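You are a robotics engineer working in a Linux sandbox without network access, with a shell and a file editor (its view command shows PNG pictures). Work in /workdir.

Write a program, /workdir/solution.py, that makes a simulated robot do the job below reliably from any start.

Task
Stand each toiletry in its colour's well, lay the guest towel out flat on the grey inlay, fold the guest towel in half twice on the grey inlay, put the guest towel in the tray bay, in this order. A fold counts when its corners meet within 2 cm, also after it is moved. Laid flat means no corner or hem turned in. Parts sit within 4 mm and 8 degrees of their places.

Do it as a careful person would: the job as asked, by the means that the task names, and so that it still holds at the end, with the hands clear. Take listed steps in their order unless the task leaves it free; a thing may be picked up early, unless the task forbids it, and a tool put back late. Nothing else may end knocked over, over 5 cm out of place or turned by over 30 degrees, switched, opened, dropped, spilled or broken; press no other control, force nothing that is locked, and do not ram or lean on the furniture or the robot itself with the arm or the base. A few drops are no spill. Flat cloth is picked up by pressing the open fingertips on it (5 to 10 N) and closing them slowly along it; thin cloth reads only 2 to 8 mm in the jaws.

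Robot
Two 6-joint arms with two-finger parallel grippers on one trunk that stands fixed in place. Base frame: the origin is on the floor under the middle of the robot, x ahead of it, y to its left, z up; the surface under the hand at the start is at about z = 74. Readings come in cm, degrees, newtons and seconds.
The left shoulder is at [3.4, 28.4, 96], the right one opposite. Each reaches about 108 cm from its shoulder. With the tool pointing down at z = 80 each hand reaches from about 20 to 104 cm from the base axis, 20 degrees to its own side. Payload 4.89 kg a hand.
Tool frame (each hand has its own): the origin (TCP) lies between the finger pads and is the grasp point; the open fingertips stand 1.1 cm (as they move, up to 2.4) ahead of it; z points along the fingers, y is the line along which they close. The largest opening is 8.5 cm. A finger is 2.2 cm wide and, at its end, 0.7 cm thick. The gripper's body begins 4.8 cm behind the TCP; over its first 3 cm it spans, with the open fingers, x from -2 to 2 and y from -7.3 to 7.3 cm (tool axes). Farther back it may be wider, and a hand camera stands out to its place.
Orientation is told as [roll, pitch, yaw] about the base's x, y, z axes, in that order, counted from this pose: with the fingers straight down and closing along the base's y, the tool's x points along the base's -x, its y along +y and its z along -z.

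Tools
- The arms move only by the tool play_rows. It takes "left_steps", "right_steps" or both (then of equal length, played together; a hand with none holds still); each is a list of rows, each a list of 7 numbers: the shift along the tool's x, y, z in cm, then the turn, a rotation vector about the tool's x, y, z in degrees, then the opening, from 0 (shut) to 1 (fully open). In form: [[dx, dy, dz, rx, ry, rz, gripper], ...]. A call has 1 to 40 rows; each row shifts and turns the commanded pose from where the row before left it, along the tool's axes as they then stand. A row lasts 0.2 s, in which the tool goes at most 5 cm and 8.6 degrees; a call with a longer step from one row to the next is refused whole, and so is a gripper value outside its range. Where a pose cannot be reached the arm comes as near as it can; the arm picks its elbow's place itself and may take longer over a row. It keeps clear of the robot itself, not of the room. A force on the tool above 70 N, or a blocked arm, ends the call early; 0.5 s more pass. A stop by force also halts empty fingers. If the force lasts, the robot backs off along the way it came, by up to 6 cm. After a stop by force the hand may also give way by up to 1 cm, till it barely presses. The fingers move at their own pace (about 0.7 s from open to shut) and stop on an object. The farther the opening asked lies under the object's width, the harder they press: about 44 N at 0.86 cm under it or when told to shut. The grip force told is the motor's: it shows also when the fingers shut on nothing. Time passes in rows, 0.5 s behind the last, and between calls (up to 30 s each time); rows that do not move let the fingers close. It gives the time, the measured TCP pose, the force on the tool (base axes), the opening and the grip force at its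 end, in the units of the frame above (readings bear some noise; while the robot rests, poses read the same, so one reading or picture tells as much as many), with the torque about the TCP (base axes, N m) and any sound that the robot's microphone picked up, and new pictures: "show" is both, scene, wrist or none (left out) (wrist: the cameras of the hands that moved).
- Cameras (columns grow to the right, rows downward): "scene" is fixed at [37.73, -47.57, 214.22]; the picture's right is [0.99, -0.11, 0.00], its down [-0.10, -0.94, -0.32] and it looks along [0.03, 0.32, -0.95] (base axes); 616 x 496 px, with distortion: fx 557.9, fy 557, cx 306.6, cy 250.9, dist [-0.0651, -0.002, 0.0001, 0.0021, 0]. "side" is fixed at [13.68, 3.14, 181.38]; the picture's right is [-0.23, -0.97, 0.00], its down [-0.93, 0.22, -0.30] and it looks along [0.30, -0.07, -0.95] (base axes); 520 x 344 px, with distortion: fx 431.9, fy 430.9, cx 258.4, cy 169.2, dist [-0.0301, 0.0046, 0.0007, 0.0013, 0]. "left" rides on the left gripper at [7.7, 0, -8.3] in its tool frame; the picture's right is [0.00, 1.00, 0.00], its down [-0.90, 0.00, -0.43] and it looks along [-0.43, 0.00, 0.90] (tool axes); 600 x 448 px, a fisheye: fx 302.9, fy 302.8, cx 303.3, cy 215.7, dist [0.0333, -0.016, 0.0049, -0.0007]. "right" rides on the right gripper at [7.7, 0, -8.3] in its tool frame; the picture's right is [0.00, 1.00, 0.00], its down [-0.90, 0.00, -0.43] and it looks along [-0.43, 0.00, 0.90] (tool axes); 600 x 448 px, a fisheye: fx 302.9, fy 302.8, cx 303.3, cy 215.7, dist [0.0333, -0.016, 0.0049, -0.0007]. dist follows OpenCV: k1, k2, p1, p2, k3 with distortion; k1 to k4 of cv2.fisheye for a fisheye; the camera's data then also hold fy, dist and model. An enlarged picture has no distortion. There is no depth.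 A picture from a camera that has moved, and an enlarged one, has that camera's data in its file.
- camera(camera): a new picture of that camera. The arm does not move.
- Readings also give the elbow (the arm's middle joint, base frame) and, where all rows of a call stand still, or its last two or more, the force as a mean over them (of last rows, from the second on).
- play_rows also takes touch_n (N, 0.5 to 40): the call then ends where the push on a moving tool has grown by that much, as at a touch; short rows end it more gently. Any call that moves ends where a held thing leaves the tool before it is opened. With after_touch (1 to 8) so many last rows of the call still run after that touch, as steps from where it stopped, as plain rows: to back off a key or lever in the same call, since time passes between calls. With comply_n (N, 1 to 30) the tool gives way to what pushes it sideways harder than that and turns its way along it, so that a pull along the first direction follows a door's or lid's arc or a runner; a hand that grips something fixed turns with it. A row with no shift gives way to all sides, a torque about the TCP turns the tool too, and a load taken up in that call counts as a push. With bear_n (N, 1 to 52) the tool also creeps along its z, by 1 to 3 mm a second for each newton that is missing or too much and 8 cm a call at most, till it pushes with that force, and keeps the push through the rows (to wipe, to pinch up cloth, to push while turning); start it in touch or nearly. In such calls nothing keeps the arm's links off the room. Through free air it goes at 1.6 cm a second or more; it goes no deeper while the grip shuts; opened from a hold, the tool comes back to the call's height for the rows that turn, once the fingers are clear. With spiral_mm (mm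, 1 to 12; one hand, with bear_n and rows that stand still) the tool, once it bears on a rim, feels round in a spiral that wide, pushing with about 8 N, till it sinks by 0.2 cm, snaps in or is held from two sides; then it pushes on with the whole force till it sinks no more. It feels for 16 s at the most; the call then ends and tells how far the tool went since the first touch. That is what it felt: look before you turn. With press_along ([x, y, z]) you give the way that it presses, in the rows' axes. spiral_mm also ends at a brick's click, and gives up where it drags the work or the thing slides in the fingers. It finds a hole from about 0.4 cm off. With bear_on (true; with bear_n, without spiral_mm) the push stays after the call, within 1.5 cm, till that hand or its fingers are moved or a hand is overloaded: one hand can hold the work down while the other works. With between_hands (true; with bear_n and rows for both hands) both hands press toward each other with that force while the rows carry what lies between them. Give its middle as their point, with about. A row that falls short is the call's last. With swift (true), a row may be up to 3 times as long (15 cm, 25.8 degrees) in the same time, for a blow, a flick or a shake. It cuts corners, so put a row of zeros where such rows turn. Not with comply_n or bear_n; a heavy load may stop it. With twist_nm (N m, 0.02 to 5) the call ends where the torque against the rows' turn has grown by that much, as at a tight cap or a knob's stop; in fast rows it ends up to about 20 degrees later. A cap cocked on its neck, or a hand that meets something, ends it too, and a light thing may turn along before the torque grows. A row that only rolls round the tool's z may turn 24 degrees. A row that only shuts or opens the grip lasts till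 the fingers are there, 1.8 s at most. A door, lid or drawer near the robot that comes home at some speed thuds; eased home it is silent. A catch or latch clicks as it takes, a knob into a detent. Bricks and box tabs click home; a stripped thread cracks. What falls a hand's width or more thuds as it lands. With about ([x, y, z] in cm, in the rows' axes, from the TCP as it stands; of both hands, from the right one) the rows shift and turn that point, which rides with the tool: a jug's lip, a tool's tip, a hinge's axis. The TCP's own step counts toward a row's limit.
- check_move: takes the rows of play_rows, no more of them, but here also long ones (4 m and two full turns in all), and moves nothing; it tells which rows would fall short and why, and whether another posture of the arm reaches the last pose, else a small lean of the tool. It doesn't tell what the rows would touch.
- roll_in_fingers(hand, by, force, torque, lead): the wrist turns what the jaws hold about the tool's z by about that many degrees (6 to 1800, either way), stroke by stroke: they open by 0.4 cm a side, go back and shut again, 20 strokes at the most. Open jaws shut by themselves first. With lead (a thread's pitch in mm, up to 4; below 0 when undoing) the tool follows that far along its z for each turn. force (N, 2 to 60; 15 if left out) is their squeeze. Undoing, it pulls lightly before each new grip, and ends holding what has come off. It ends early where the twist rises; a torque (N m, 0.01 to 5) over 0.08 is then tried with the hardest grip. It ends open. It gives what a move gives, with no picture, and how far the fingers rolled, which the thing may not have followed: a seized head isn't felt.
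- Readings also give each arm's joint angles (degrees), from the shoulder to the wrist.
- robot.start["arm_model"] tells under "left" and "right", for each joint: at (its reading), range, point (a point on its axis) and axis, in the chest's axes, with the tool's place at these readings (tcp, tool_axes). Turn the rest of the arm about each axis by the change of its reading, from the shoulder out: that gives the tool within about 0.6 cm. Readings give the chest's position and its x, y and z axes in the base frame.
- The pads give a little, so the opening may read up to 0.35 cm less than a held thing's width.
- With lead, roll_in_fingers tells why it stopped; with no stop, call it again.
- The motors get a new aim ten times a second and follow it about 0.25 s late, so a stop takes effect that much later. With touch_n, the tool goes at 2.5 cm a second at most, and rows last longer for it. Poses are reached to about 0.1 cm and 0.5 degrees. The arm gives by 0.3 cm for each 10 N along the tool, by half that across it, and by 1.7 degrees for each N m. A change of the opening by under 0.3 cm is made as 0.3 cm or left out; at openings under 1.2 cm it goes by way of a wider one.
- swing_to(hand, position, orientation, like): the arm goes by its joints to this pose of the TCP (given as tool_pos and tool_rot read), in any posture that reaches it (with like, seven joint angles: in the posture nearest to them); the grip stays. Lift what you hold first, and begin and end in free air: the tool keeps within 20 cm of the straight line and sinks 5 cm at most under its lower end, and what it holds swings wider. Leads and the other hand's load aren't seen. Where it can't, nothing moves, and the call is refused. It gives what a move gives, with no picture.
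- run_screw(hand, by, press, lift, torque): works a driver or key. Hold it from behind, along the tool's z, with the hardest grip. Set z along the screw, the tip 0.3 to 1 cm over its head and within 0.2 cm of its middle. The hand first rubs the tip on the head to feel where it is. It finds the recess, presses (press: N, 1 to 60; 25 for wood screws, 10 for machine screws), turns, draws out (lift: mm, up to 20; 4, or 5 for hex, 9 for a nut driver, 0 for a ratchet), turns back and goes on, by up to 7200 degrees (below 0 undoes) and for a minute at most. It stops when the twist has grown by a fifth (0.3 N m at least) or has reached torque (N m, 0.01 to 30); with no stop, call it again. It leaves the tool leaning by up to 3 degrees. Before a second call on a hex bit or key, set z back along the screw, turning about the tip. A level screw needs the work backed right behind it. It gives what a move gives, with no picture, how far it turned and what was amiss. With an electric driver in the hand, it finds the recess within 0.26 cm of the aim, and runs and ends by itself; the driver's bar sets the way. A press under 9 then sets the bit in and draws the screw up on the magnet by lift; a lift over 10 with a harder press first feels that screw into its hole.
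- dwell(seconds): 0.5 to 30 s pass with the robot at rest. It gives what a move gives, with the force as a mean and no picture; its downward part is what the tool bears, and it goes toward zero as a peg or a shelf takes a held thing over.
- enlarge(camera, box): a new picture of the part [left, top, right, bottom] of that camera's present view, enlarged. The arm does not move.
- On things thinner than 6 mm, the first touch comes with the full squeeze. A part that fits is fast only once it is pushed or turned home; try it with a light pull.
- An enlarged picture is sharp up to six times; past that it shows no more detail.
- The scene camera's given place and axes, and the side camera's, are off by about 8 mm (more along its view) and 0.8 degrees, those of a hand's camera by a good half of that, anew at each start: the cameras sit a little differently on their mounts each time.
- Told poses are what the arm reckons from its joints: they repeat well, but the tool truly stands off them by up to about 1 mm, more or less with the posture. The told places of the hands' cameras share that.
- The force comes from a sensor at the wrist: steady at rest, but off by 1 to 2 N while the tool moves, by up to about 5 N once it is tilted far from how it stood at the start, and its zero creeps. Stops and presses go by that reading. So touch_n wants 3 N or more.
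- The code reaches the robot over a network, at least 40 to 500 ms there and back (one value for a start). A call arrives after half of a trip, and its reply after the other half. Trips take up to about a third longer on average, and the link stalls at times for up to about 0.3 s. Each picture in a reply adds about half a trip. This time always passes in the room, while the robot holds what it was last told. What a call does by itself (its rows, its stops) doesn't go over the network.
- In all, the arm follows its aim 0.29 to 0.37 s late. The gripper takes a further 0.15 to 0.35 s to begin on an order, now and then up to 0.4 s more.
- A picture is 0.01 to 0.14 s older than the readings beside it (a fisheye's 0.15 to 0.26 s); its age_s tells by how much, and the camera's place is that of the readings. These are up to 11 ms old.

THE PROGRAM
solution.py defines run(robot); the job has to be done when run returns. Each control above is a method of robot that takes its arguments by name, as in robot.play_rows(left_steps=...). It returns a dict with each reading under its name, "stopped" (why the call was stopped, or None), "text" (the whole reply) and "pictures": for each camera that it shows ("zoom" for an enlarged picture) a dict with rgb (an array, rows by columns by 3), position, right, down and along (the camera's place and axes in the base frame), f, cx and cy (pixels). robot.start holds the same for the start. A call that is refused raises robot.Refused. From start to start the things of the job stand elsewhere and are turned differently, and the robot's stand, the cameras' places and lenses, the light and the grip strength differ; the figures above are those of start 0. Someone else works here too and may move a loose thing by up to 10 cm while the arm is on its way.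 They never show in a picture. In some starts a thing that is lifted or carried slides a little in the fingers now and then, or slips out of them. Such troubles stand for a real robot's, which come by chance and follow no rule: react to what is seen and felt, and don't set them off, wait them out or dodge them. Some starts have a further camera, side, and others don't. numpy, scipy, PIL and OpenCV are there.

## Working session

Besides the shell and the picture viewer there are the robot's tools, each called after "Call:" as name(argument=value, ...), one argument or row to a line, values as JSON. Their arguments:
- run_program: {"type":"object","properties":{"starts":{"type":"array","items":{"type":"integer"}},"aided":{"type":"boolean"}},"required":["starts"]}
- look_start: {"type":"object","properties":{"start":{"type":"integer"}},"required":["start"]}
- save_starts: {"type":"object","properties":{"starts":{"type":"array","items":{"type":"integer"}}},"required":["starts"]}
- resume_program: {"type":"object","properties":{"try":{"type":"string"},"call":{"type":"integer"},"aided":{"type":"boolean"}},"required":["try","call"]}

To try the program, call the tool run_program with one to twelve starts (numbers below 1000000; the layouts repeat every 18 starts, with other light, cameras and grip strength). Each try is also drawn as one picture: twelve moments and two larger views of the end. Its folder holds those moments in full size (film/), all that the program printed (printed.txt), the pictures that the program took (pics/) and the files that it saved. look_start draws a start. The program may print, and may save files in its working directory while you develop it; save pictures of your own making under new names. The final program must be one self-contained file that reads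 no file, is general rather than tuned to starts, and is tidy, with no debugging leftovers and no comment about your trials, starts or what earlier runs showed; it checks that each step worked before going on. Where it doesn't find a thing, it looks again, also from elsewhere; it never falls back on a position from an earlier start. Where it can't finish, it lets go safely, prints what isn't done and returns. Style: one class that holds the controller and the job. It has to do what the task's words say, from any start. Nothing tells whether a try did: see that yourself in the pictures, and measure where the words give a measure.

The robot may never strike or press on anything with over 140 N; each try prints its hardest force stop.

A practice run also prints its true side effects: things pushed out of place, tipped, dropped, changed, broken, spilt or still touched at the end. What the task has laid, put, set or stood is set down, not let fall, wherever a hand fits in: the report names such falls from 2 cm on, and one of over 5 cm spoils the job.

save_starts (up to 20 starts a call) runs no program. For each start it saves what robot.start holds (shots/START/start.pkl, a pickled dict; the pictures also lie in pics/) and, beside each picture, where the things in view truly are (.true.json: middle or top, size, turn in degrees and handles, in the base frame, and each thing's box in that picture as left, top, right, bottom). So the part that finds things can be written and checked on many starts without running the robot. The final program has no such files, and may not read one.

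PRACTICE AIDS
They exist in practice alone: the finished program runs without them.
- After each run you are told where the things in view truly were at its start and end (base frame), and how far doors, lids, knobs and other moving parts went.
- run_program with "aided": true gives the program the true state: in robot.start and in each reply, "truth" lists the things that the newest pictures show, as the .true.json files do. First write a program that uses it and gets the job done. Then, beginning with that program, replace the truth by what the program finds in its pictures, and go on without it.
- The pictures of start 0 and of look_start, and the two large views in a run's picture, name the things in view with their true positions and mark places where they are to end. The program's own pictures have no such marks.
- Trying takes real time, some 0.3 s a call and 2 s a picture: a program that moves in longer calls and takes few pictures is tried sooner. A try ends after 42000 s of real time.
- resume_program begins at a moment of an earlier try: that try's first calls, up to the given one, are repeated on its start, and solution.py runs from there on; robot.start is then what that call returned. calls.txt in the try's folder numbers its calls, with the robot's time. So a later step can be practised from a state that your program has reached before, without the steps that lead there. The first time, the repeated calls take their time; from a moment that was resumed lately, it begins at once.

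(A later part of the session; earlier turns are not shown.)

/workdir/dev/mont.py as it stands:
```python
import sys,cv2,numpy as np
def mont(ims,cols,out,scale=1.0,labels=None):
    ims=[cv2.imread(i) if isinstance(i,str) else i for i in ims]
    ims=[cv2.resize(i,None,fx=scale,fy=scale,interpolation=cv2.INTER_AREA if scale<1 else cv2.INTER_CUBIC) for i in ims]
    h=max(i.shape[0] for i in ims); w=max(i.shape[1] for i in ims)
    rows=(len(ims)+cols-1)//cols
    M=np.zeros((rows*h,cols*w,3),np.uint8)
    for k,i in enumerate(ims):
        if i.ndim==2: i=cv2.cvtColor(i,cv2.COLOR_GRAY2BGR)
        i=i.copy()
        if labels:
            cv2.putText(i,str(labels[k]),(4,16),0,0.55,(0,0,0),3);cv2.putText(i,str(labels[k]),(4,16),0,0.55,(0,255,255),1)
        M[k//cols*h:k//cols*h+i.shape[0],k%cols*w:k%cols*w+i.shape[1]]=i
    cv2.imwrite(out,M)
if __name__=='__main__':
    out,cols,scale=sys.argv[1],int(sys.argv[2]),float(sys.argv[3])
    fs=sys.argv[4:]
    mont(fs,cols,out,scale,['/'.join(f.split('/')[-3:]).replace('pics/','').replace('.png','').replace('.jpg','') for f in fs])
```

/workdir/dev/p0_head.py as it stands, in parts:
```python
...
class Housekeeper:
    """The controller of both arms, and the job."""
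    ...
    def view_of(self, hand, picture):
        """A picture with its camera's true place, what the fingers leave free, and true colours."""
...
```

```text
truly, at the end (base frame, cm): bath oil flask middle [36.8, 24.6, 75.4], turned 94.0 degrees; mouthwash flask middle [68.2, 23.3, 78.4], turned -86.0 degrees; hand cream flask middle [63.0, 35.0, 75.3], turned 3.0 degrees; bath salts jar middle [70.2, 29.3, 77.7], turned 92.0 degrees; sun lotion flask middle [58.6, 15.8, 75.2], turned 13.0 degrees; lip balm pot middle [47.5, 29.2, 77.3], turned -16.0 degrees; guest towel middle [61.9, -3.5, 76.2], its own corners [[58.0, -3.9, 74.3], [71.1, -11.1, 74.3], [73.1, 2.1, 74.3], [46.1, -3.0, 74.3]], 26% lying open; grey inlay top [56.0, -6.0, 74.0], turned -90.0 degrees; tray bay top [55.0, -43.1, 74.6], turned -90.0 degrees; work board middle [55.6, 24.9, 74.4], turned -86.0 degrees; bath tray middle [55.0, -46.5, 75.1], turned -90.0 degrees; letter box lock of flat 7 middle [56.2, -71.0, 99.0], turned to 0.0 degrees (shut 0.0, open 90.0); letter box door of flat 7 middle [66.2, -69.6, 100.7], turned to 0.0 degrees (shut 0.0, open 88.0); letter flap of flat 7 middle [66.2, -69.6, 104.0], turned to -0.0 degrees (shut 0.0, open 80.0); letter box door of flat 8 middle [39.2, -69.6, 100.7], turned to 0.0 degrees (shut 0.0, open 88.0); letter box door of flat 6 middle [39.2, -69.6, 113.2], turned to 0.0 degrees (shut 0.0, open 88.0)
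truly, parts that move: letter flap of flat 7 turns from 0 (shut) to 80 (open) degrees: -0 at the start, -0 to -0 on the way, -0 at the end; letter box door of flat 7 turns from 0 (shut) to 88 (open) degrees: 0 at the start, 0 to 0 on the way, 0 at the end; letter box door of flat 8 turns from 0 (shut) to 88 (open) degrees: 0 at the start, 0 to 0 on the way, 0 at the end; letter box door of flat 6 turns from 0 (shut) to 88 (open) degrees: 0 at the start, 0 to 0 on the way, 0 at the end; letter box lock of flat 7 turns from 0 (shut) to 90 (open) degrees: 0 at the start, 0 to 0 on the way, 0 at the end
[56.09 -6.03 74.  ] {'left': array([ 0.08,  0.02,  0.15,  0.03, -0.21, -0.42]), 'right': array([-0.03,  0.08, -0.46,  0.07, -0.26, -0.08])} 1.4059563699999997

start 6: the program ran to its end; ended at 38 s after 25 calls; force stops 0; side effects: none; picture: runs/010_start6/film.png
truly, at the start (base frame, cm): bath oil flask middle [60.7, 41.7, 78.7], turned -131.0 degrees; mouthwash flask middle [74.7, 35.2, 78.4], turned -53.0 degrees; hand cream flask middle [56.3, 34.9, 78.3], turned 32.0 degrees; bath salts jar middle [67.2, 30.2, 77.7], turned 6.0 degrees; sun lotion flask middle [51.2, 35.8, 78.5], turned -8.0 degrees; lip balm pot middle [47.1, 37.7, 77.3], turned 87.0 degrees; guest towel middle [67.1, 5.2, 76.3], its own corners [[63.0, 4.8, 74.3], [74.7, -4.0, 74.3], [78.5, 9.2, 74.3], [52.8, 7.7, 74.3]], 26% lying open; grey inlay top [61.0, 4.0, 74.0], turned -90.0 degrees; tray bay top [60.0, -33.1, 74.6], turned -90.0 degrees; work board middle [60.3, 36.4, 74.4], turned -107.0 degrees; bath tray middle [60.0, -36.5, 75.1], turned -90.0 degrees
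truly, at the end (base frame, cm): bath oil flask middle [60.7, 41.7, 78.7], turned -131.0 degrees; mouthwash flask middle [74.7, 35.2, 78.4], turned -53.0 degrees; hand cream flask middle [56.3, 34.9, 78.3], turned 32.0 degrees; bath salts jar middle [67.2, 30.2, 77.7], turned 6.0 degrees; sun lotion flask middle [51.2, 35.8, 78.5], turned -8.0 degrees; lip balm pot middle [47.1, 37.7, 77.3], turned 87.0 degrees; guest towel middle [67.1, 5.2, 76.3], its own corners [[63.0, 4.8, 74.3], [74.7, -4.0, 74.3], [78.5, 9.2, 74.3], [52.8, 7.7, 74.3]], 26% lying open; grey inlay top [61.0, 4.0, 74.0], turned -90.0 degrees; tray bay top [60.0, -33.1, 74.6], turned -90.0 degrees; work board middle [60.3, 36.4, 74.4], turned -107.0 degrees; bath tray middle [60.0, -36.5, 75.1], turned -90.0 degrees; letter box door of flat 7 middle [71.2, -59.6, 100.7], turned to 0.0 degrees (shut 0.0, open 88.0); letter flap of flat 7 middle [71.2, -59.6, 104.0], turned to -0.0 degrees (shut 0.0, open 80.0); letter box door of flat 8 middle [44.2, -59.6, 100.7], turned to 0.0 degrees (shut 0.0, open 88.0); letter flap of flat 8 middle [44.2, -59.6, 104.0], turned to -0.0 degrees (shut 0.0, open 80.0); letter box door of flat 6 middle [44.2, -59.6, 113.2], turned to 0.0 degrees (shut 0.0, open 88.0)
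truly, parts that move: letter box door of flat 8 turns from 0 (shut) to 88 (open) degrees: 0 at the start, 0 to 0 on the way, 0 at the end; letter flap of flat 8 turns from 0 (shut) to 80 (open) degrees: -0 at the start, -0 to -0 on the way, -0 at the end; letter box door of flat 6 turns from 0 (shut) to 88 (open) degrees: 0 at the start, 0 to 0 on the way, 0 at the end; letter box lock of flat 8 turns from 0 (shut) to 90 (open) degrees: 0 at the start, 0 to 0 on the way, 0 at the end; letter box door of flat 7 turns from 0 (shut) to 88 (open) degrees: 0 at the start, 0 to 0 on the way, 0 at the end; letter flap of flat 7 turns from 0 (shut) to 80 (open) degrees: -0 at the start, -0 to -0 on the way, -0 at the end
[61.    4.08 74.  ] {'left': array([ 0.72,  0.07,  0.49,  0.12, -0.05, -0.06]), 'right': array([ 0.21, -0.21,  1.01,  0.14, -0.23,  0.04])} 1.3009809729999997

start 8: the program ran to its end; ended at 31 s after 25 calls; force stops 0; side effects: none; picture: runs/010_start8/film.png
truly, at the start (base frame, cm): bath oil flask middle [48.4, 30.8, 78.7], turned -147.0 degrees; mouthwash flask middle [35.2, 22.9, 75.6], turned -64.0 degrees; hand cream flask middle [52.1, 25.6, 78.3], turned 118.0 degrees; bath salts jar middle [69.7, 35.8, 77.7], turned 45.0 degrees; sun lotion flask middle [42.4, 35.7, 78.5], turned -117.0 degrees; lip balm pot middle [57.9, 33.4, 77.3], turned -45.0 degrees; guest towel middle [60.2, 1.9, 76.3], its own corners [[56.2, 1.1, 74.3], [69.5, -5.1, 74.3], [69.2, 5.7, 74.3], [44.4, 1.1, 74.3]], 27% lying open; grey inlay top [56.0, -1.0, 74.0], turned -90.0 degrees; tray bay top [55.0, -38.1, 74.6], turned -90.0 degrees; work board middle [55.0, 30.5, 74.4], turned -90.0 degrees; bath tray middle [55.0, -41.5, 75.1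], turned -90.0 degrees
truly, at the end (base frame, cm): bath oil flask middle [48.4, 30.8, 78.7], turned -147.0 degrees; mouthwash flask middle [35.2, 22.9, 75.6], turned -64.0 degrees; hand cream flask middle [52.1, 25.6, 78.3], turned 118.0 degrees; bath salts jar middle [69.7, 35.8, 77.7], turned 45.0 degrees; sun lotion flask middle [42.4, 35.7, 78.5], turned -117.0 degrees; lip balm pot middle [57.9, 33.4, 77.3], turned -45.0 degrees; guest towel middle [60.2, 1.9, 76.3], its own corners [[56.2, 1.1, 74.3], [69.5, -5.1, 74.3], [69.2, 5.7, 74.3], [44.4, 1.1, 74.3]], 27% lying open; grey inlay top [56.0, -1.0, 74.0], turned -90.0 degrees; tray bay top [55.0, -38.1, 74.6], turned -90.0 degrees; work board middle [55.0, 30.5, 74.4], turned -90.0 degrees; bath tray middle [55.0, -41.5, 75.1], turned -90.0 degrees; letter box lock of flat 7 middle [56.2, -66.0, 99.0], turned to 0.0 degrees (shut 0.0, open 90.0); letter box door of flat 7 middle [66.2, -64.6, 100.7], turned to 0.0 degrees (shut 0.0, open 88.0); letter flap of flat 7 middle [66.2, -64.6, 104.0], turned to -0.0 degrees (shut 0.0, open 80.0); letter box door of flat 8 middle [39.2, -64.6, 100.7], turned to 0.0 degrees (shut 0.0, open 88.0); letter box door of flat 6 middle [39.2, -64.6, 113.2], turned to 0.0 degrees (shut 0.0, open 88.0)
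truly, parts that move: letter box door of flat 8 turns from 0 (shut) to 88 (open) degrees: 0 at the start, 0 to 0 on the way, 0 at the end; letter box door of flat 6 turns from 0 (shut) to 88 (open) degrees: 0 at the start, 0 to 0 on the way, 0 at the end; letter box door of flat 7 turns from 0 (shut) to 88 (open) degrees: 0 at the start, 0 to 0 on the way, 0 at the end; letter box lock of flat 7 turns from 0 (shut) to 90 (open) degrees: 0 at the start, 0 to 0 on the way, 0 at the end; letter flap of flat 7 turns from 0 (shut) to 80 (open) degrees: -0 at the start, -0 to -0 on the way, -0 at the end
[55.97 -0.97 74.  ] {'left': array([ 0.54, -0.35, -1.36,  0.03, -0.06, -0.04]), 'right': array([ 0.36,  0.47, -0.31,  0.04,  0.24, -0.33])} 1.230883773

start 9: the program ran to its end; ended at 27 s after 25 calls; force stops 0; side effects: none; picture: runs/010_start9/film.png
truly, at the start (base frame, cm): bath oil flask middle [53.2, 35.2, 78.7], turned -39.0 degrees; mouthwash flask middle [45.3, 32.6, 78.4], turned 102.0 degrees; hand cream flask middle [60.8, 34.1, 78.3], turned -69.0 degrees; bath salts jar middle [60.3, 19.1, 75.8], turned -5.0 degrees; sun lotion flask middle [41.4, 27.0, 78.5], turned -125.0 degrees; lip balm pot middle [49.9, 25.7, 77.3], turned -22.0 degrees; guest towel middle [58.4, -3.2, 76.3], its own corners [[54.3, -3.3, 74.4], [66.2, -12.3, 74.3], [69.7, 1.4, 74.3], [42.6, -1.8, 74.3]], 26% lying open; grey inlay top [56.0, -1.0, 74.0], turned -90.0 degrees; tray bay top [55.0, -38.1, 74.6], turned -90.0 degrees; work board middle [53.0, 29.8, 74.4], turned -88.0 degrees; bath tray middle [55.0, -41.5, 75.1], turned -90.0 degrees; letter box door of flat 7 middle [66.2, -64.6, 100.7], turned to 0.0 degrees (shut 0.0, open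 88.0)
truly, at the end (base frame, cm): bath oil flask middle [53.2, 35.2, 78.7], turned -39.0 degrees; mouthwash flask middle [45.3, 32.6, 78.4], turned 102.0 degrees; hand cream flask middle [60.8, 34.1, 78.3], turned -69.0 degrees; bath salts jar middle [60.3, 19.1, 75.8], turned -5.0 degrees; sun lotion flask middle [41.4, 27.0, 78.5], turned -125.0 degrees; lip balm pot middle [49.9, 25.7, 77.3], turned -22.0 degrees; guest towel middle [58.4, -3.2, 76.3], its own corners [[54.3, -3.3, 74.4], [66.2, -12.3, 74.3], [69.7, 1.4, 74.3], [42.6, -1.8, 74.3]], 26% lying open; grey inlay top [56.0, -1.0, 74.0], turned -90.0 degrees; tray bay top [55.0, -38.1, 74.6], turned -90.0 degrees; work board middle [53.0, 29.8, 74.4], turned -88.0 degrees; bath tray middle [55.0, -41.5, 75.1], turned -90.0 degrees; letter box lock of flat 7 middle [56.2, -66.0, 99.0], turned to 0.0 degrees (shut 0.0, open 90.0); letter box door of flat 7 middle [66.2, -64.6, 100.7], turned to 0.0 degrees (shut 0.0, open 88.0); letter flap of flat 7 middle [66.2, -64.6, 104.0], turned to -0.0 degrees (shut 0.0, open 80.0); letter box door of flat 8 middle [39.2, -64.6, 100.7], turned to 0.0 degrees (shut 0.0, open 88.0); letter box door of flat 6 middle [39.2, -64.6, 113.2], turned to 0.0 degrees (shut 0.0, open 88.0)
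truly, parts that move: letter box door of flat 7 turns from 0 (shut) to 88 (open) degrees: 0 at the start, 0 to 0 on the way, 0 at the end; letter box door of flat 8 turns from 0 (shut) to 88 (open) degrees: 0 at the start, 0 to 0 on the way, 0 at the end; letter flap of flat 8 turns from 0 (shut) to 80 (open) degrees: -0 at the start, -0 to -0 on the way, -0 at the end; letter box door of flat 6 turns from 0 (shut) to 88 (open) degrees: 0 at the start, 0 to 0 on the way, 0 at the end; letter box lock of flat 7 turns from 0 (shut) to 90 (open) degrees: 0 at the start, 0 to 0 on the way, 0 at the end; letter flap of flat 7 turns from 0 (shut) to 80 (open) degrees: -0 at the start, -0 to -0 on the way, -0 at the end
[56.13 -0.96 74.  ] {'left': array([ 0.53, -0.05, -0.03,  0.03, -0.34,  0.53]), 'right': array([ 0.34, -0.59, -0.04,  0.78, -0.07,  0.22])} 1.32316497

start 10: the program ran to its end; ended at 30 s after 25 calls; force stops 0; side effects: none; picture: runs/010_start10/film.png
truly, at the start (base frame, cm): bath oil flask middle [39.2, 23.8, 77.8], turned 52.0 degrees; mouthwash flask middle [69.6, 28.4, 78.4], turned -93.0 degrees; hand cream flask middle [60.9, 40.9, 75.3], turned -4.0 degrees; bath salts jar middle [68.9, 34.5, 77.7], turned -36.0 degrees; sun lotion flask middle [62.3, 33.4, 78.5], turned 111.0 degrees; lip balm pot middle [46.6, 24.8, 76.4], turned 54.0 degrees; guest towel middle [50.7, -1.1, 76.4], its own corners [[46.6, -1.6, 74.3], [60.2, -7.7, 74.3], [58.3, 5.3, 74.3], [34.9, -1.5, 74.3]], 25% lying open; grey inlay top [56.0, -1.0, 74.0], turned -90.0 degrees; tray bay top [55.0, -38.1, 74.6], turned -90.0 degrees; work board middle [57.3, 31.5, 74.4], turned -93.0 degrees; bath tray middle [55.0, -41.5, 75.1], turned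 -90.0 degrees; blue shorts middle [104.7, 33.4, 78.1], its own corners (two of the hem, then the upper outer ends) [[98.9, 35.4, 74.2], [100.0, 24.0, 74.1], [110.4, 23.4, 74.2], [112.5, 36.2, 75.8]], the middle of its top edge [106.1, 27.3, 74.1], 15% lying open; letter box door of flat 7 middle [66.2, -64.6, 100.7], turned to 0.0 degrees (shut 0.0, open 88.0); letter flap of flat 7 middle [66.2, -64.6, 104.0], turned to -0.0 degrees (shut 0.0, open 80.0)
truly, at the end (base frame, cm): bath oil flask middle [39.2, 23.8, 77.8], turned 52.0 degrees; mouthwash flask middle [69.6, 28.4, 78.4], turned -93.0 degrees; hand cream flask middle [60.9, 40.9, 75.3], turned -4.0 degrees; bath salts jar middle [68.9, 34.5, 77.7], turned -36.0 degrees; sun lotion flask middle [62.3, 33.4, 78.5], turned 111.0 degrees; lip balm pot middle [46.6, 24.8, 76.4], turned 54.0 degrees; guest towel middle [50.7, -1.1, 76.4], its own corners [[46.6, -1.6, 74.3], [60.2, -7.7, 74.3], [58.3, 5.3, 74.3], [34.9, -1.5, 74.3]], 25% lying open; grey inlay top [56.0, -1.0, 74.0], turned -90.0 degrees; tray bay top [55.0, -38.1, 74.6], turned -90.0 degrees; work board middle [57.3, 31.5, 74.4], turned -93.0 degrees; bath tray middle [55.0, -41.5, 75.1], turned -90.0 degrees; letter box lock of flat 7 middle [56.2, -66.0, 99.0], turned to 0.0 degrees (shut 0.0, open 90.0); letter box door of flat 7 middle [66.2, -64.6, 100.7], turned to 0.0 degrees (shut 0.0, open 88.0); letter flap of flat 7 middle [66.2, -64.6, 104.0], turned to -0.0 degrees (shut 0.0, open 80.0); letter box door of flat 8 middle [39.2, -64.6, 100.7], turned to 0.0 degrees (shut 0.0, open 88.0); letter flap of flat 8 middle [39.2, -64.6, 104.0], turned to -0.0 degrees (shut 0.0, open 80.0)
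truly, parts that move: letter box door of flat 7 turns from 0 (shut) to 88 (open) degrees: 0 at the start, 0 to 0 on the way, 0 at the end; letter flap of flat 7 turns from 0 (shut) to 80 (open) degrees: -0 at the start, -0 to -0 on the way, -0 at the end; letter box lock of flat 7 turns from 0 (shut) to 90 (open) degrees: 0 at the start, 0 to 0 on the way, 0 at the end; letter box door of flat 8 turns from 0 (shut) to 88 (open) degrees: 0 at the start, 0 to 0 on the way, 0 at the end; letter flap of flat 8 turns from 0 (shut) to 80 (open) degrees: -0 at the start, -0 to -0 on the way, -0 at the end; letter box door of flat 5 turns from 0 (shut) to 88 (open) degrees: 0 at the start, 0 to 0 on the way, 0 at the end
[55.96 -0.99 74.  ] {'left': array([-0.18, -0.06,  0.81, -0.18, -0.33,  0.15]), 'right': array([-0.02, -0.33,  0.13,  0.22,  0.03, -0.12])} 1.2640626300000002

start 11: the program ran to its end; ended at 38 s after 25 calls; force stops 0; side effects: none; picture: runs/010_start11/film.png
truly, at the start (base frame, cm): bath oil flask middle [59.4, 16.1, 75.4], turned -5.0 degrees; mouthwash flask middle [55.5, 30.5, 78.4], turned 100.0 degrees; hand cream flask middle [50.8, 16.5, 75.3], turned 0.0 degrees; bath salts jar middle [66.3, 28.8, 77.7], turned -54.0 degrees; sun lotion flask middle [47.6, 27.6, 78.5], turned 155.0 degrees; lip balm pot middle [45.6, 15.9, 75.5], turned -179.0 degrees; guest towel middle [64.5, 0.3, 76.4], its own corners [[60.4, 0.3, 74.3], [72.1, -9.0, 74.3], [73.5, 3.2, 74.3], [48.8, 2.8, 74.3]], 27% lying open; grey inlay top [56.0, -6.0, 74.0], turned -90.0 degrees; tray bay top [55.0, -43.1, 74.6], turned -90.0 degrees; work board middle [55.0, 25.5, 74.4], turned -90.0 degrees; bath tray middle [55.0, -46.5, 75.1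], turned -90.0 degrees; letter box door of flat 7 middle [66.2, -69.6, 100.7], turned to 0.0 degrees (shut 0.0, open 88.0); letter flap of flat 7 middle [66.2, -69.6, 104.0], turned to -0.0 degrees (shut 0.0, open 80.0); letter box door of flat 8 middle [39.2, -69.6, 100.7], turned to 0.0 degrees (shut 0.0, open 88.0); letter box door of flat 6 middle [39.2, -69.6, 113.2], turned to 0.0 degrees (shut 0.0, open 88.0)
truly, at the end (base frame, cm): bath oil flask middle [59.4, 16.1, 75.4], turned -5.0 degrees; mouthwash flask middle [55.5, 30.5, 78.4], turned 100.0 degrees; hand cream flask middle [50.8, 16.5, 75.3], turned 0.0 degrees; bath salts jar middle [66.3, 28.8, 77.7], turned -54.0 degrees; sun lotion flask middle [47.6, 27.6, 78.5], turned 155.0 degrees; lip balm pot middle [45.6, 15.9, 75.5], turned -179.0 degrees; guest towel middle [64.5, 0.3, 76.4], its own corners [[60.4, 0.3, 74.3], [72.1, -9.0, 74.3], [73.5, 3.2, 74.3], [48.8, 2.8, 74.3]], 27% lying open; grey inlay top [56.0, -6.0, 74.0], turned -90.0 degrees; tray bay top [55.0, -43.1, 74.6], turned -90.0 degrees; work board middle [55.0, 25.5, 74.4], turned -90.0 degrees; bath tray middle [55.0, -46.5, 75.1], turned -90.0 degrees; letter box lock of flat 7 middle [56.2, -71.0, 99.0], turned to 0.0 degrees (shut 0.0, open 90.0); letter box door of flat 7 middle [66.2, -69.6, 100.7], turned to 0.0 degrees (shut 0.0, open 88.0); letter flap of flat 7 middle [66.2, -69.6, 104.0], turned to -0.0 degrees (shut 0.0, open 80.0); letter box door of flat 8 middle [39.2, -69.6, 100.7], turned to 0.0 degrees (shut 0.0, open 88.0); letter box door of flat 6 middle [39.2, -69.6, 113.2], turned to 0.0 degrees (shut 0.0, open 88.0)
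truly, parts that move: letter box door of flat 7 turns from 0 (shut) to 88 (open) degrees: 0 at the start, 0 to 0 on the way, 0 at the end; letter flap of flat 7 turns from 0 (shut) to 80 (open) degrees: -0 at the start, -0 to -0 on the way, -0 at the end; letter box door of flat 8 turns from 0 (shut) to 88 (open) degrees: 0 at the start, 0 to 0 on the way, 0 at the end; letter box door of flat 6 turns from 0 (shut) to 88 (open) degrees: 0 at the start, 0 to 0 on the way, 0 at the end; letter box lock of flat 7 turns from 0 (shut) to 90 (open) degrees: 0 at the start, 0 to 0 on the way, 0 at the end
[56.07 -6.02 74.  ] {'left': array([ 0.25, -0.14,  0.59, -0.47,  0.03, -0.18]), 'right': array([ 0.24,  0.15,  0.31, -0.63,  0.01,  0.84])} 1.433579971

start 13: the program ran to its end; ended at 28 s after 25 calls; force stops 0; side effects: none; picture: runs/010_start13/film.png
truly, at the start (base frame, cm): bath oil flask middle [44.8, 36.2, 75.4], turned -175.0 degrees; mouthwash flask middle [51.9, 22.7, 78.4], turned -85.0 degrees; hand cream flask middle [51.2, 32.5, 77.4], turned 152.0 degrees; bath salts jar middle [67.0, 30.7, 77.7], turned -124.0 degrees; sun lotion flask middle [43.4, 22.7, 78.5], turned -84.0 degrees; lip balm pot middle [47.1, 15.4, 75.5], turned 1.0 degrees; guest towel middle [53.7, 1.0, 76.3], its own corners [[49.7, 0.7, 74.3], [62.3, -6.8, 74.3], [65.1, 6.3, 74.3], [38.0, 1.9, 74.3]], 26% lying open; grey inlay top [56.0, -6.0, 74.0], turned -90.0 degrees; tray bay top [55.0, -43.1, 74.6], turned -90.0 degrees; work board middle [53.7, 25.7, 74.4], turned -86.0 degrees; bath tray middle [55.0, -46.5, 75.1], turned -90.0 degrees; letter flap of flat 7 middle [66.2, -69.6, 104.0], turned to -0.0 degrees (shut 0.0, open 80.0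); letter box door of flat 7 middle [66.2, -69.6, 100.7], turned to 0.0 degrees (shut 0.0, open 88.0); letter box door of flat 5 middle [66.2, -69.6, 113.2], turned to 0.0 degrees (shut 0.0, open 88.0); letter flap of flat 8 middle [39.2, -69.6, 104.0], turned to -0.0 degrees (shut 0.0, open 80.0); letter box door of flat 8 middle [39.2, -69.6, 100.7], turned to 0.0 degrees (shut 0.0, open 88.0)
truly, at the end (base frame, cm): bath oil flask middle [44.8, 36.2, 75.4], turned -175.0 degrees; mouthwash flask middle [51.9, 22.7, 78.4], turned -85.0 degrees; hand cream flask middle [51.2, 32.5, 77.4], turned 152.0 degrees; bath salts jar middle [67.0, 30.7, 77.7], turned -124.0 degrees; sun lotion flask middle [43.4, 22.7, 78.5], turned -84.0 degrees; lip balm pot middle [47.1, 15.4, 75.5], turned 1.0 degrees; guest towel middle [53.7, 1.0, 76.3], its own corners [[49.7, 0.7, 74.3], [62.3, -6.8, 74.3], [65.1, 6.3, 74.3], [38.0, 1.9, 74.3]], 26% lying open; grey inlay top [56.0, -6.0, 74.0], turned -90.0 degrees; tray bay top [55.0, -43.1, 74.6], turned -90.0 degrees; work board middle [53.7, 25.7, 74.4], turned -86.0 degrees; bath tray middle [55.0, -46.5, 75.1], turned -90.0 degrees; letter box lock of flat 7 middle [56.2, -71.0, 99.0], turned to 0.0 degrees (shut 0.0, open 90.0); letter box door of flat 7 middle [66.2, -69.6, 100.7], turned to 0.0 degrees (shut 0.0, open 88.0); letter flap of flat 7 middle [66.2, -69.6, 104.0], turned to -0.0 degrees (shut 0.0, open 80.0); letter box door of flat 8 middle [39.2, -69.6, 100.7], turned to 0.0 degrees (shut 0.0, open 88.0); letter flap of flat 8 middle [39.2, -69.6, 104.0], turned to -0.0 degrees (shut 0.0, open 80.0)
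truly, parts that move: letter flap of flat 7 turns from 0 (shut) to 80 (open) degrees: -0 at the start, -0 to -0 on the way, -0 at the end; letter box door of flat 7 turns from 0 (shut) to 88 (open) degrees: 0 at the start, 0 to 0 on the way, 0 at the end; letter box door of flat 5 turns from 0 (shut) to 88 (open) degrees: 0 at the start, 0 to 0 on the way, 0 at the end; letter flap of flat 8 turns from 0 (shut) to 80 (open) degrees: -0 at the start, -0 to -0 on the way, -0 at the end; letter box door of flat 8 turns from 0 (shut) to 88 (open) degrees: 0 at the start, 0 to 0 on the way, 0 at the end; letter box door of flat 6 turns from 0 (shut) to 88 (open) degrees: 0 at the start, 0 to 0 on the way, 0 at the end; letter box lock of flat 8 turns from 0 (shut) to 90 (open) degrees: 0 at the start, 0 to 0 on the way, 0 at the end; letter box lock of flat 7 turns from 0 (shut) to 90 (open) degrees: 0 at the start, 0 to 0 on the way, 0 at the end
[56.02 -6.   74.  ] {'left': array([ 0.06,  0.1 , -0.12, -0.19,  0.13,  0.27]), 'right': array([ 0.03,  0.24, -0.23,  0.52, -0.24,  0.05])} 1.2215094359999998

start 15: the program ran to its end; ended at 30 s after 25 calls; force stops 0; side effects: none; picture: runs/010_start15/film.png
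truly, at the start (base frame, cm): bath oil flask middle [51.4, 32.5, 78.7], turned 138.0 degrees; mouthwash flask middle [80.4, 21.9, 75.6], turned 80.0 degrees; hand cream flask middle [58.1, 23.4, 78.3], turned 123.0 degrees; bath salts jar middle [68.0, 36.0, 75.8], turned 166.0 degrees; sun lotion flask middle [59.3, 32.5, 78.5], turned -13.0 degrees; lip balm pot middle [47.4, 27.6, 77.3], turned -84.0 degrees; guest towel middle [58.0, 0.7, 76.3], its own corners [[53.9, 0.1, 74.3], [67.1, -6.5, 74.3], [66.8, 4.1, 74.3], [42.0, 0.6, 74.3]], 27% lying open; grey inlay top [61.0, -6.0, 74.0], turned -90.0 degrees; tray bay top [60.0, -43.1, 74.6], turned -90.0 degrees; work board middle [61.4, 27.1, 74.4], turned -101.0 degrees; bath tray middle [60.0, -46.5, 75.1], turned -90.0 degrees; letter flap of flat 7 middle [71.2, -69.6, 104.0], turned to -0.0 degrees (shut 0.0, open 80.0); letter box door of flat 7 middle [71.2, -69.6, 100.7], turned to 0.0 degrees (shut 0.0, open 88.0); letter box door of flat 6 middle [44.2, -69.6, 113.2], turned to 0.0 degrees (shut 0.0, open 88.0)
truly, at the end (base frame, cm): bath oil flask middle [51.4, 32.5, 78.7], turned 138.0 degrees; mouthwash flask middle [80.4, 21.9, 75.6], turned 80.0 degrees; hand cream flask middle [58.1, 23.4, 78.3], turned 123.0 degrees; bath salts jar middle [68.0, 36.0, 75.8], turned 166.0 degrees; sun lotion flask middle [59.3, 32.5, 78.5], turned -13.0 degrees; lip balm pot middle [47.4, 27.6, 77.3], turned -84.0 degrees; guest towel middle [58.0, 0.7, 76.3], its own corners [[53.9, 0.1, 74.3], [67.1, -6.5, 74.3], [66.8, 4.1, 74.3], [42.0, 0.6, 74.3]], 27% lying open; grey inlay top [61.0, -6.0, 74.0], turned -90.0 degrees; tray bay top [60.0, -43.1, 74.6], turned -90.0 degrees; work board middle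 [61.4, 27.1, 74.4], turned -101.0 degrees; bath tray middle [60.0, -46.5, 75.1], turned -90.0 degrees; letter box lock of flat 7 middle [61.2, -71.0, 99.0], turned to 0.0 degrees (shut 0.0, open 90.0); letter box door of flat 7 middle [71.2, -69.6, 100.7], turned to 0.0 degrees (shut 0.0, open 88.0); letter flap of flat 7 middle [71.2, -69.6, 104.0], turned to -0.0 degrees (shut 0.0, open 80.0); letter box door of flat 8 middle [44.2, -69.6, 100.7], turned to 0.0 degrees (shut 0.0, open 88.0); letter box door of flat 6 middle [44.2, -69.6, 113.2], turned to 0.0 degrees (shut 0.0, open 88.0)
truly, parts that move: letter flap of flat 7 turns from 0 (shut) to 80 (open) degrees: -0 at the start, -0 to -0 on the way, -0 at the end; letter box door of flat 7 turns from 0 (shut) to 88 (open) degrees: 0 at the start, 0 to 0 on the way, 0 at the end; letter box door of flat 6 turns from 0 (shut) to 88 (open) degrees: 0 at the start, 0 to 0 on the way, 0 at the end; letter box door of flat 8 turns from 0 (shut) to 88 (open) degrees: 0 at the start, 0 to 0 on the way, 0 at the end; letter box lock of flat 7 turns from 0 (shut) to 90 (open) degrees: 0 at the start, 0 to 0 on the way, 0 at the end
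[60.96 -5.95 74.  ] {'left': array([ 0.34,  0.53,  1.02, -0.15, -0.26, -0.04]), 'right': array([-0.26, -0.06, -0.05,  0.25, -0.03, -0.05])} 1.335861539

start 17: the program ran to its end; ended at 26 s after 25 calls; force stops 0; side effects: none; picture: runs/010_start17/film.png
truly, at the start (base frame, cm): bath oil flask middle [40.8, 29.7, 78.7], turned 164.0 degrees; mouthwash flask middle [58.1, 20.9, 75.6], turned 3.0 degrees; hand cream flask middle [68.7, 24.2, 77.4], turned -141.0 degrees; bath salts jar middle [58.3, 41.3, 75.8], turned -177.0 degrees; sun lotion flask middle [52.1, 27.4, 78.5], turned 25.0 degrees; lip balm pot middle [46.1, 20.9, 75.5], turned 0.0 degrees; guest towel middle [56.3, -2.6, 76.2], its own corners [[52.2, -1.5, 74.3], [62.2, -12.7, 74.3], [69.2, -0.1, 74.3], [41.4, 2.0, 74.3]], 27% lying open; grey inlay top [56.0, -1.0, 74.0], turned -90.0 degrees; tray bay top [55.0, -38.1, 74.6], turned -90.0 degrees; bath tray middle [55.0, -41.5, 75.1], turned -90.0 degrees; letter box door of flat 7 middle [66.2, -64.6, 100.7], turned to 0.0 degrees (shut 0.0, open 88.0); letter flap of flat 7 middle [66.2, -64.6, 104.0], turned to -0.0 degrees (shut 0.0, open 80.0); work board middle [54.2, 30.7, 74.4], turned -87.0 degrees; letter box lock of flat 7 middle [56.2, -66.0, 99.0], turned to 0.0 degrees (shut 0.0, open 90.0); letter box door of flat 5 middle [66.2, -64.6, 113.2], turned to 0.0 degrees (shut 0.0, open 88.0); letter flap of flat 5 middle [66.2, -64.6, 116.5], turned to -0.0 degrees (shut 0.0, open 80.0)
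truly, at the end (base frame, cm): bath oil flask middle [40.8, 29.7, 78.7], turned 164.0 degrees; mouthwash flask middle [58.1, 20.9, 75.6], turned 3.0 degrees; hand cream flask middle [68.7, 24.2, 77.4], turned -141.0 degrees; bath salts jar middle [58.3, 41.3, 75.8], turned -177.0 degrees; sun lotion flask middle [52.1, 27.4, 78.5], turned 25.0 degrees; lip balm pot middle [46.1, 20.9, 75.5], turned 0.0 degrees; guest towel middle [56.3, -2.6, 76.2], its own corners [[52.2, -1.5, 74.3], [62.2, -12.7, 74.3], [69.2, -0.1, 74.3], [41.4, 2.0, 74.3]], 27% lying open; grey inlay top [56.0, -1.0, 74.0], turned -90.0 degrees; tray bay top [55.0, -38.1, 74.6], turned -90.0 degrees; work board middle [54.2, 30.7, 74.4], turned -87.0 degrees; bath tray middle [55.0, -41.5, 75.1], turned -90.0 degrees; letter box lock of flat 7 middle [56.2, -66.0, 99.0], turned to 0.0 degrees (shut 0.0, open 90.0); letter box door of flat 7 middle [66.2, -64.6, 100.7], turned to 0.0 degrees (shut 0.0, open 88.0); letter flap of flat 7 middle [66.2, -64.6, 104.0], turned to -0.0 degrees (shut 0.0, open 80.0); letter box lock of flat 5 middle [56.2, -66.0, 111.5], turned to 0.0 degrees (shut 0.0, open 90.0); letter box door of flat 8 middle [39.2, -64.6, 100.7], turned to 0.0 degrees (shut 0.0, open 88.0)
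truly, parts that move: letter box door of flat 7 turns from 0 (shut) to 88 (open) degrees: 0 at the start, 0 to 0 on the way, 0 at the end; letter flap of flat 7 turns from 0 (shut) to 80 (open) degrees: -0 at the start, -0 to -0 on the way, -0 at the end; letter box lock of flat 7 turns from 0 (shut) to 90 (open) degrees: 0 at the start, 0 to 0 on the way, 0 at the end; letter box door of flat 5 turns from 0 (shut) to 88 (open) degrees: 0 at the start, 0 to 0 on the way, 0 at the end; letter flap of flat 5 turns from 0 (shut) to 80 (open) degrees: -0 at the start, -0 to -0 on the way, -0 at the end; letter box lock of flat 5 turns from 0 (shut) to 90 (open) degrees: 0 at the start, 0 to 0 on the way, 0 at the end; letter box door of flat 8 turns from 0 (shut) to 88 (open) degrees: 0 at the start, 0 to 0 on the way, 0 at the end
[55.98 -1.   74.  ] {'left': array([ 0.22, -0.08, -0.4 , -0.11, -0.25,  0.4 ]), 'right': array([ 0.07,  0.09,  0.51,  0.2 , -0.26,  0.34])} 1.271500066
```

```bash
cd /workdir
cat > dev/off.py <<'EOF'
import glob, pickle, os, sys, time
sys.path.insert(0,'/workdir/dev')
from mont import mont
exec(''.join(open(f).read() for f in sorted(glob.glob('/workdir/dev/p[0-9]_*.py'))))
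np.set_printoptions(precision=2, suppress=True, linewidth=200)
NAMES={'green':'lip balm pot','yellow':'sun lotion flask','purple':'bath salts jar','pink':'hand cream flask','blue':'mouthwash flask','orange':'bath oil flask'}
def load(run, ids, h=None):
    vs=[]
    for i in ids:
        d=pickle.load(open(f'{run}/v{i:03d}.pkl','rb'))
        if 'rgb' not in d['pic']: d['pic']['rgb']=cv2.imdecode(d['png'],1)
        if h is None: h=Housekeeper(SimpleNamespace(start=dict(d['reading'],arm_model=d['arm']))); h.T={}
        h.reading=d['reading']; h.origin=d['origin']; h.mount_error=d['mount']; h.grey=d['grey']
        for k,x in d.get('state',{}).items(): setattr(h,k,x)
        for t in d['truth'] or []: h.T[t['name']]=t
        v=h.view_of(d['hand'],d['pic']); v.truth=d['truth']; vs.append(v)
    return h,vs
def bgr(rgb,g=170): return np.ascontiguousarray(np.clip(rgb*g,0,255).astype(np.uint8)[...,::-1])
def runs(n): return sorted(glob.glob(f'/workdir/runs/{n:03d}_*'),key=lambda s:int(s.split('start')[-1].split('_')[0]))
EOF
cat > dev/t1.py <<'EOF'
from off import *
ims=[]
for r in runs(10)[:2]:
    h,vs=load(r,range(9,16))
    for v in vs:
        im=bgr(v.rgb); c,_=cv2.findContours(v.free.astype(np.uint8),cv2.RETR_LIST,1); cv2.drawContours(im,c,-1,(0,0,255),1); ims.append(im)
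    ims.append(cv2.resize(cv2.imread(sorted(glob.glob(r+'/pics/*zoom.png'))[0]),(448,448)))
mont(ims,4,'/workdir/view/a.jpg',.7)
EOF
python3 dev/t1.py
```

```text
(no output)
```

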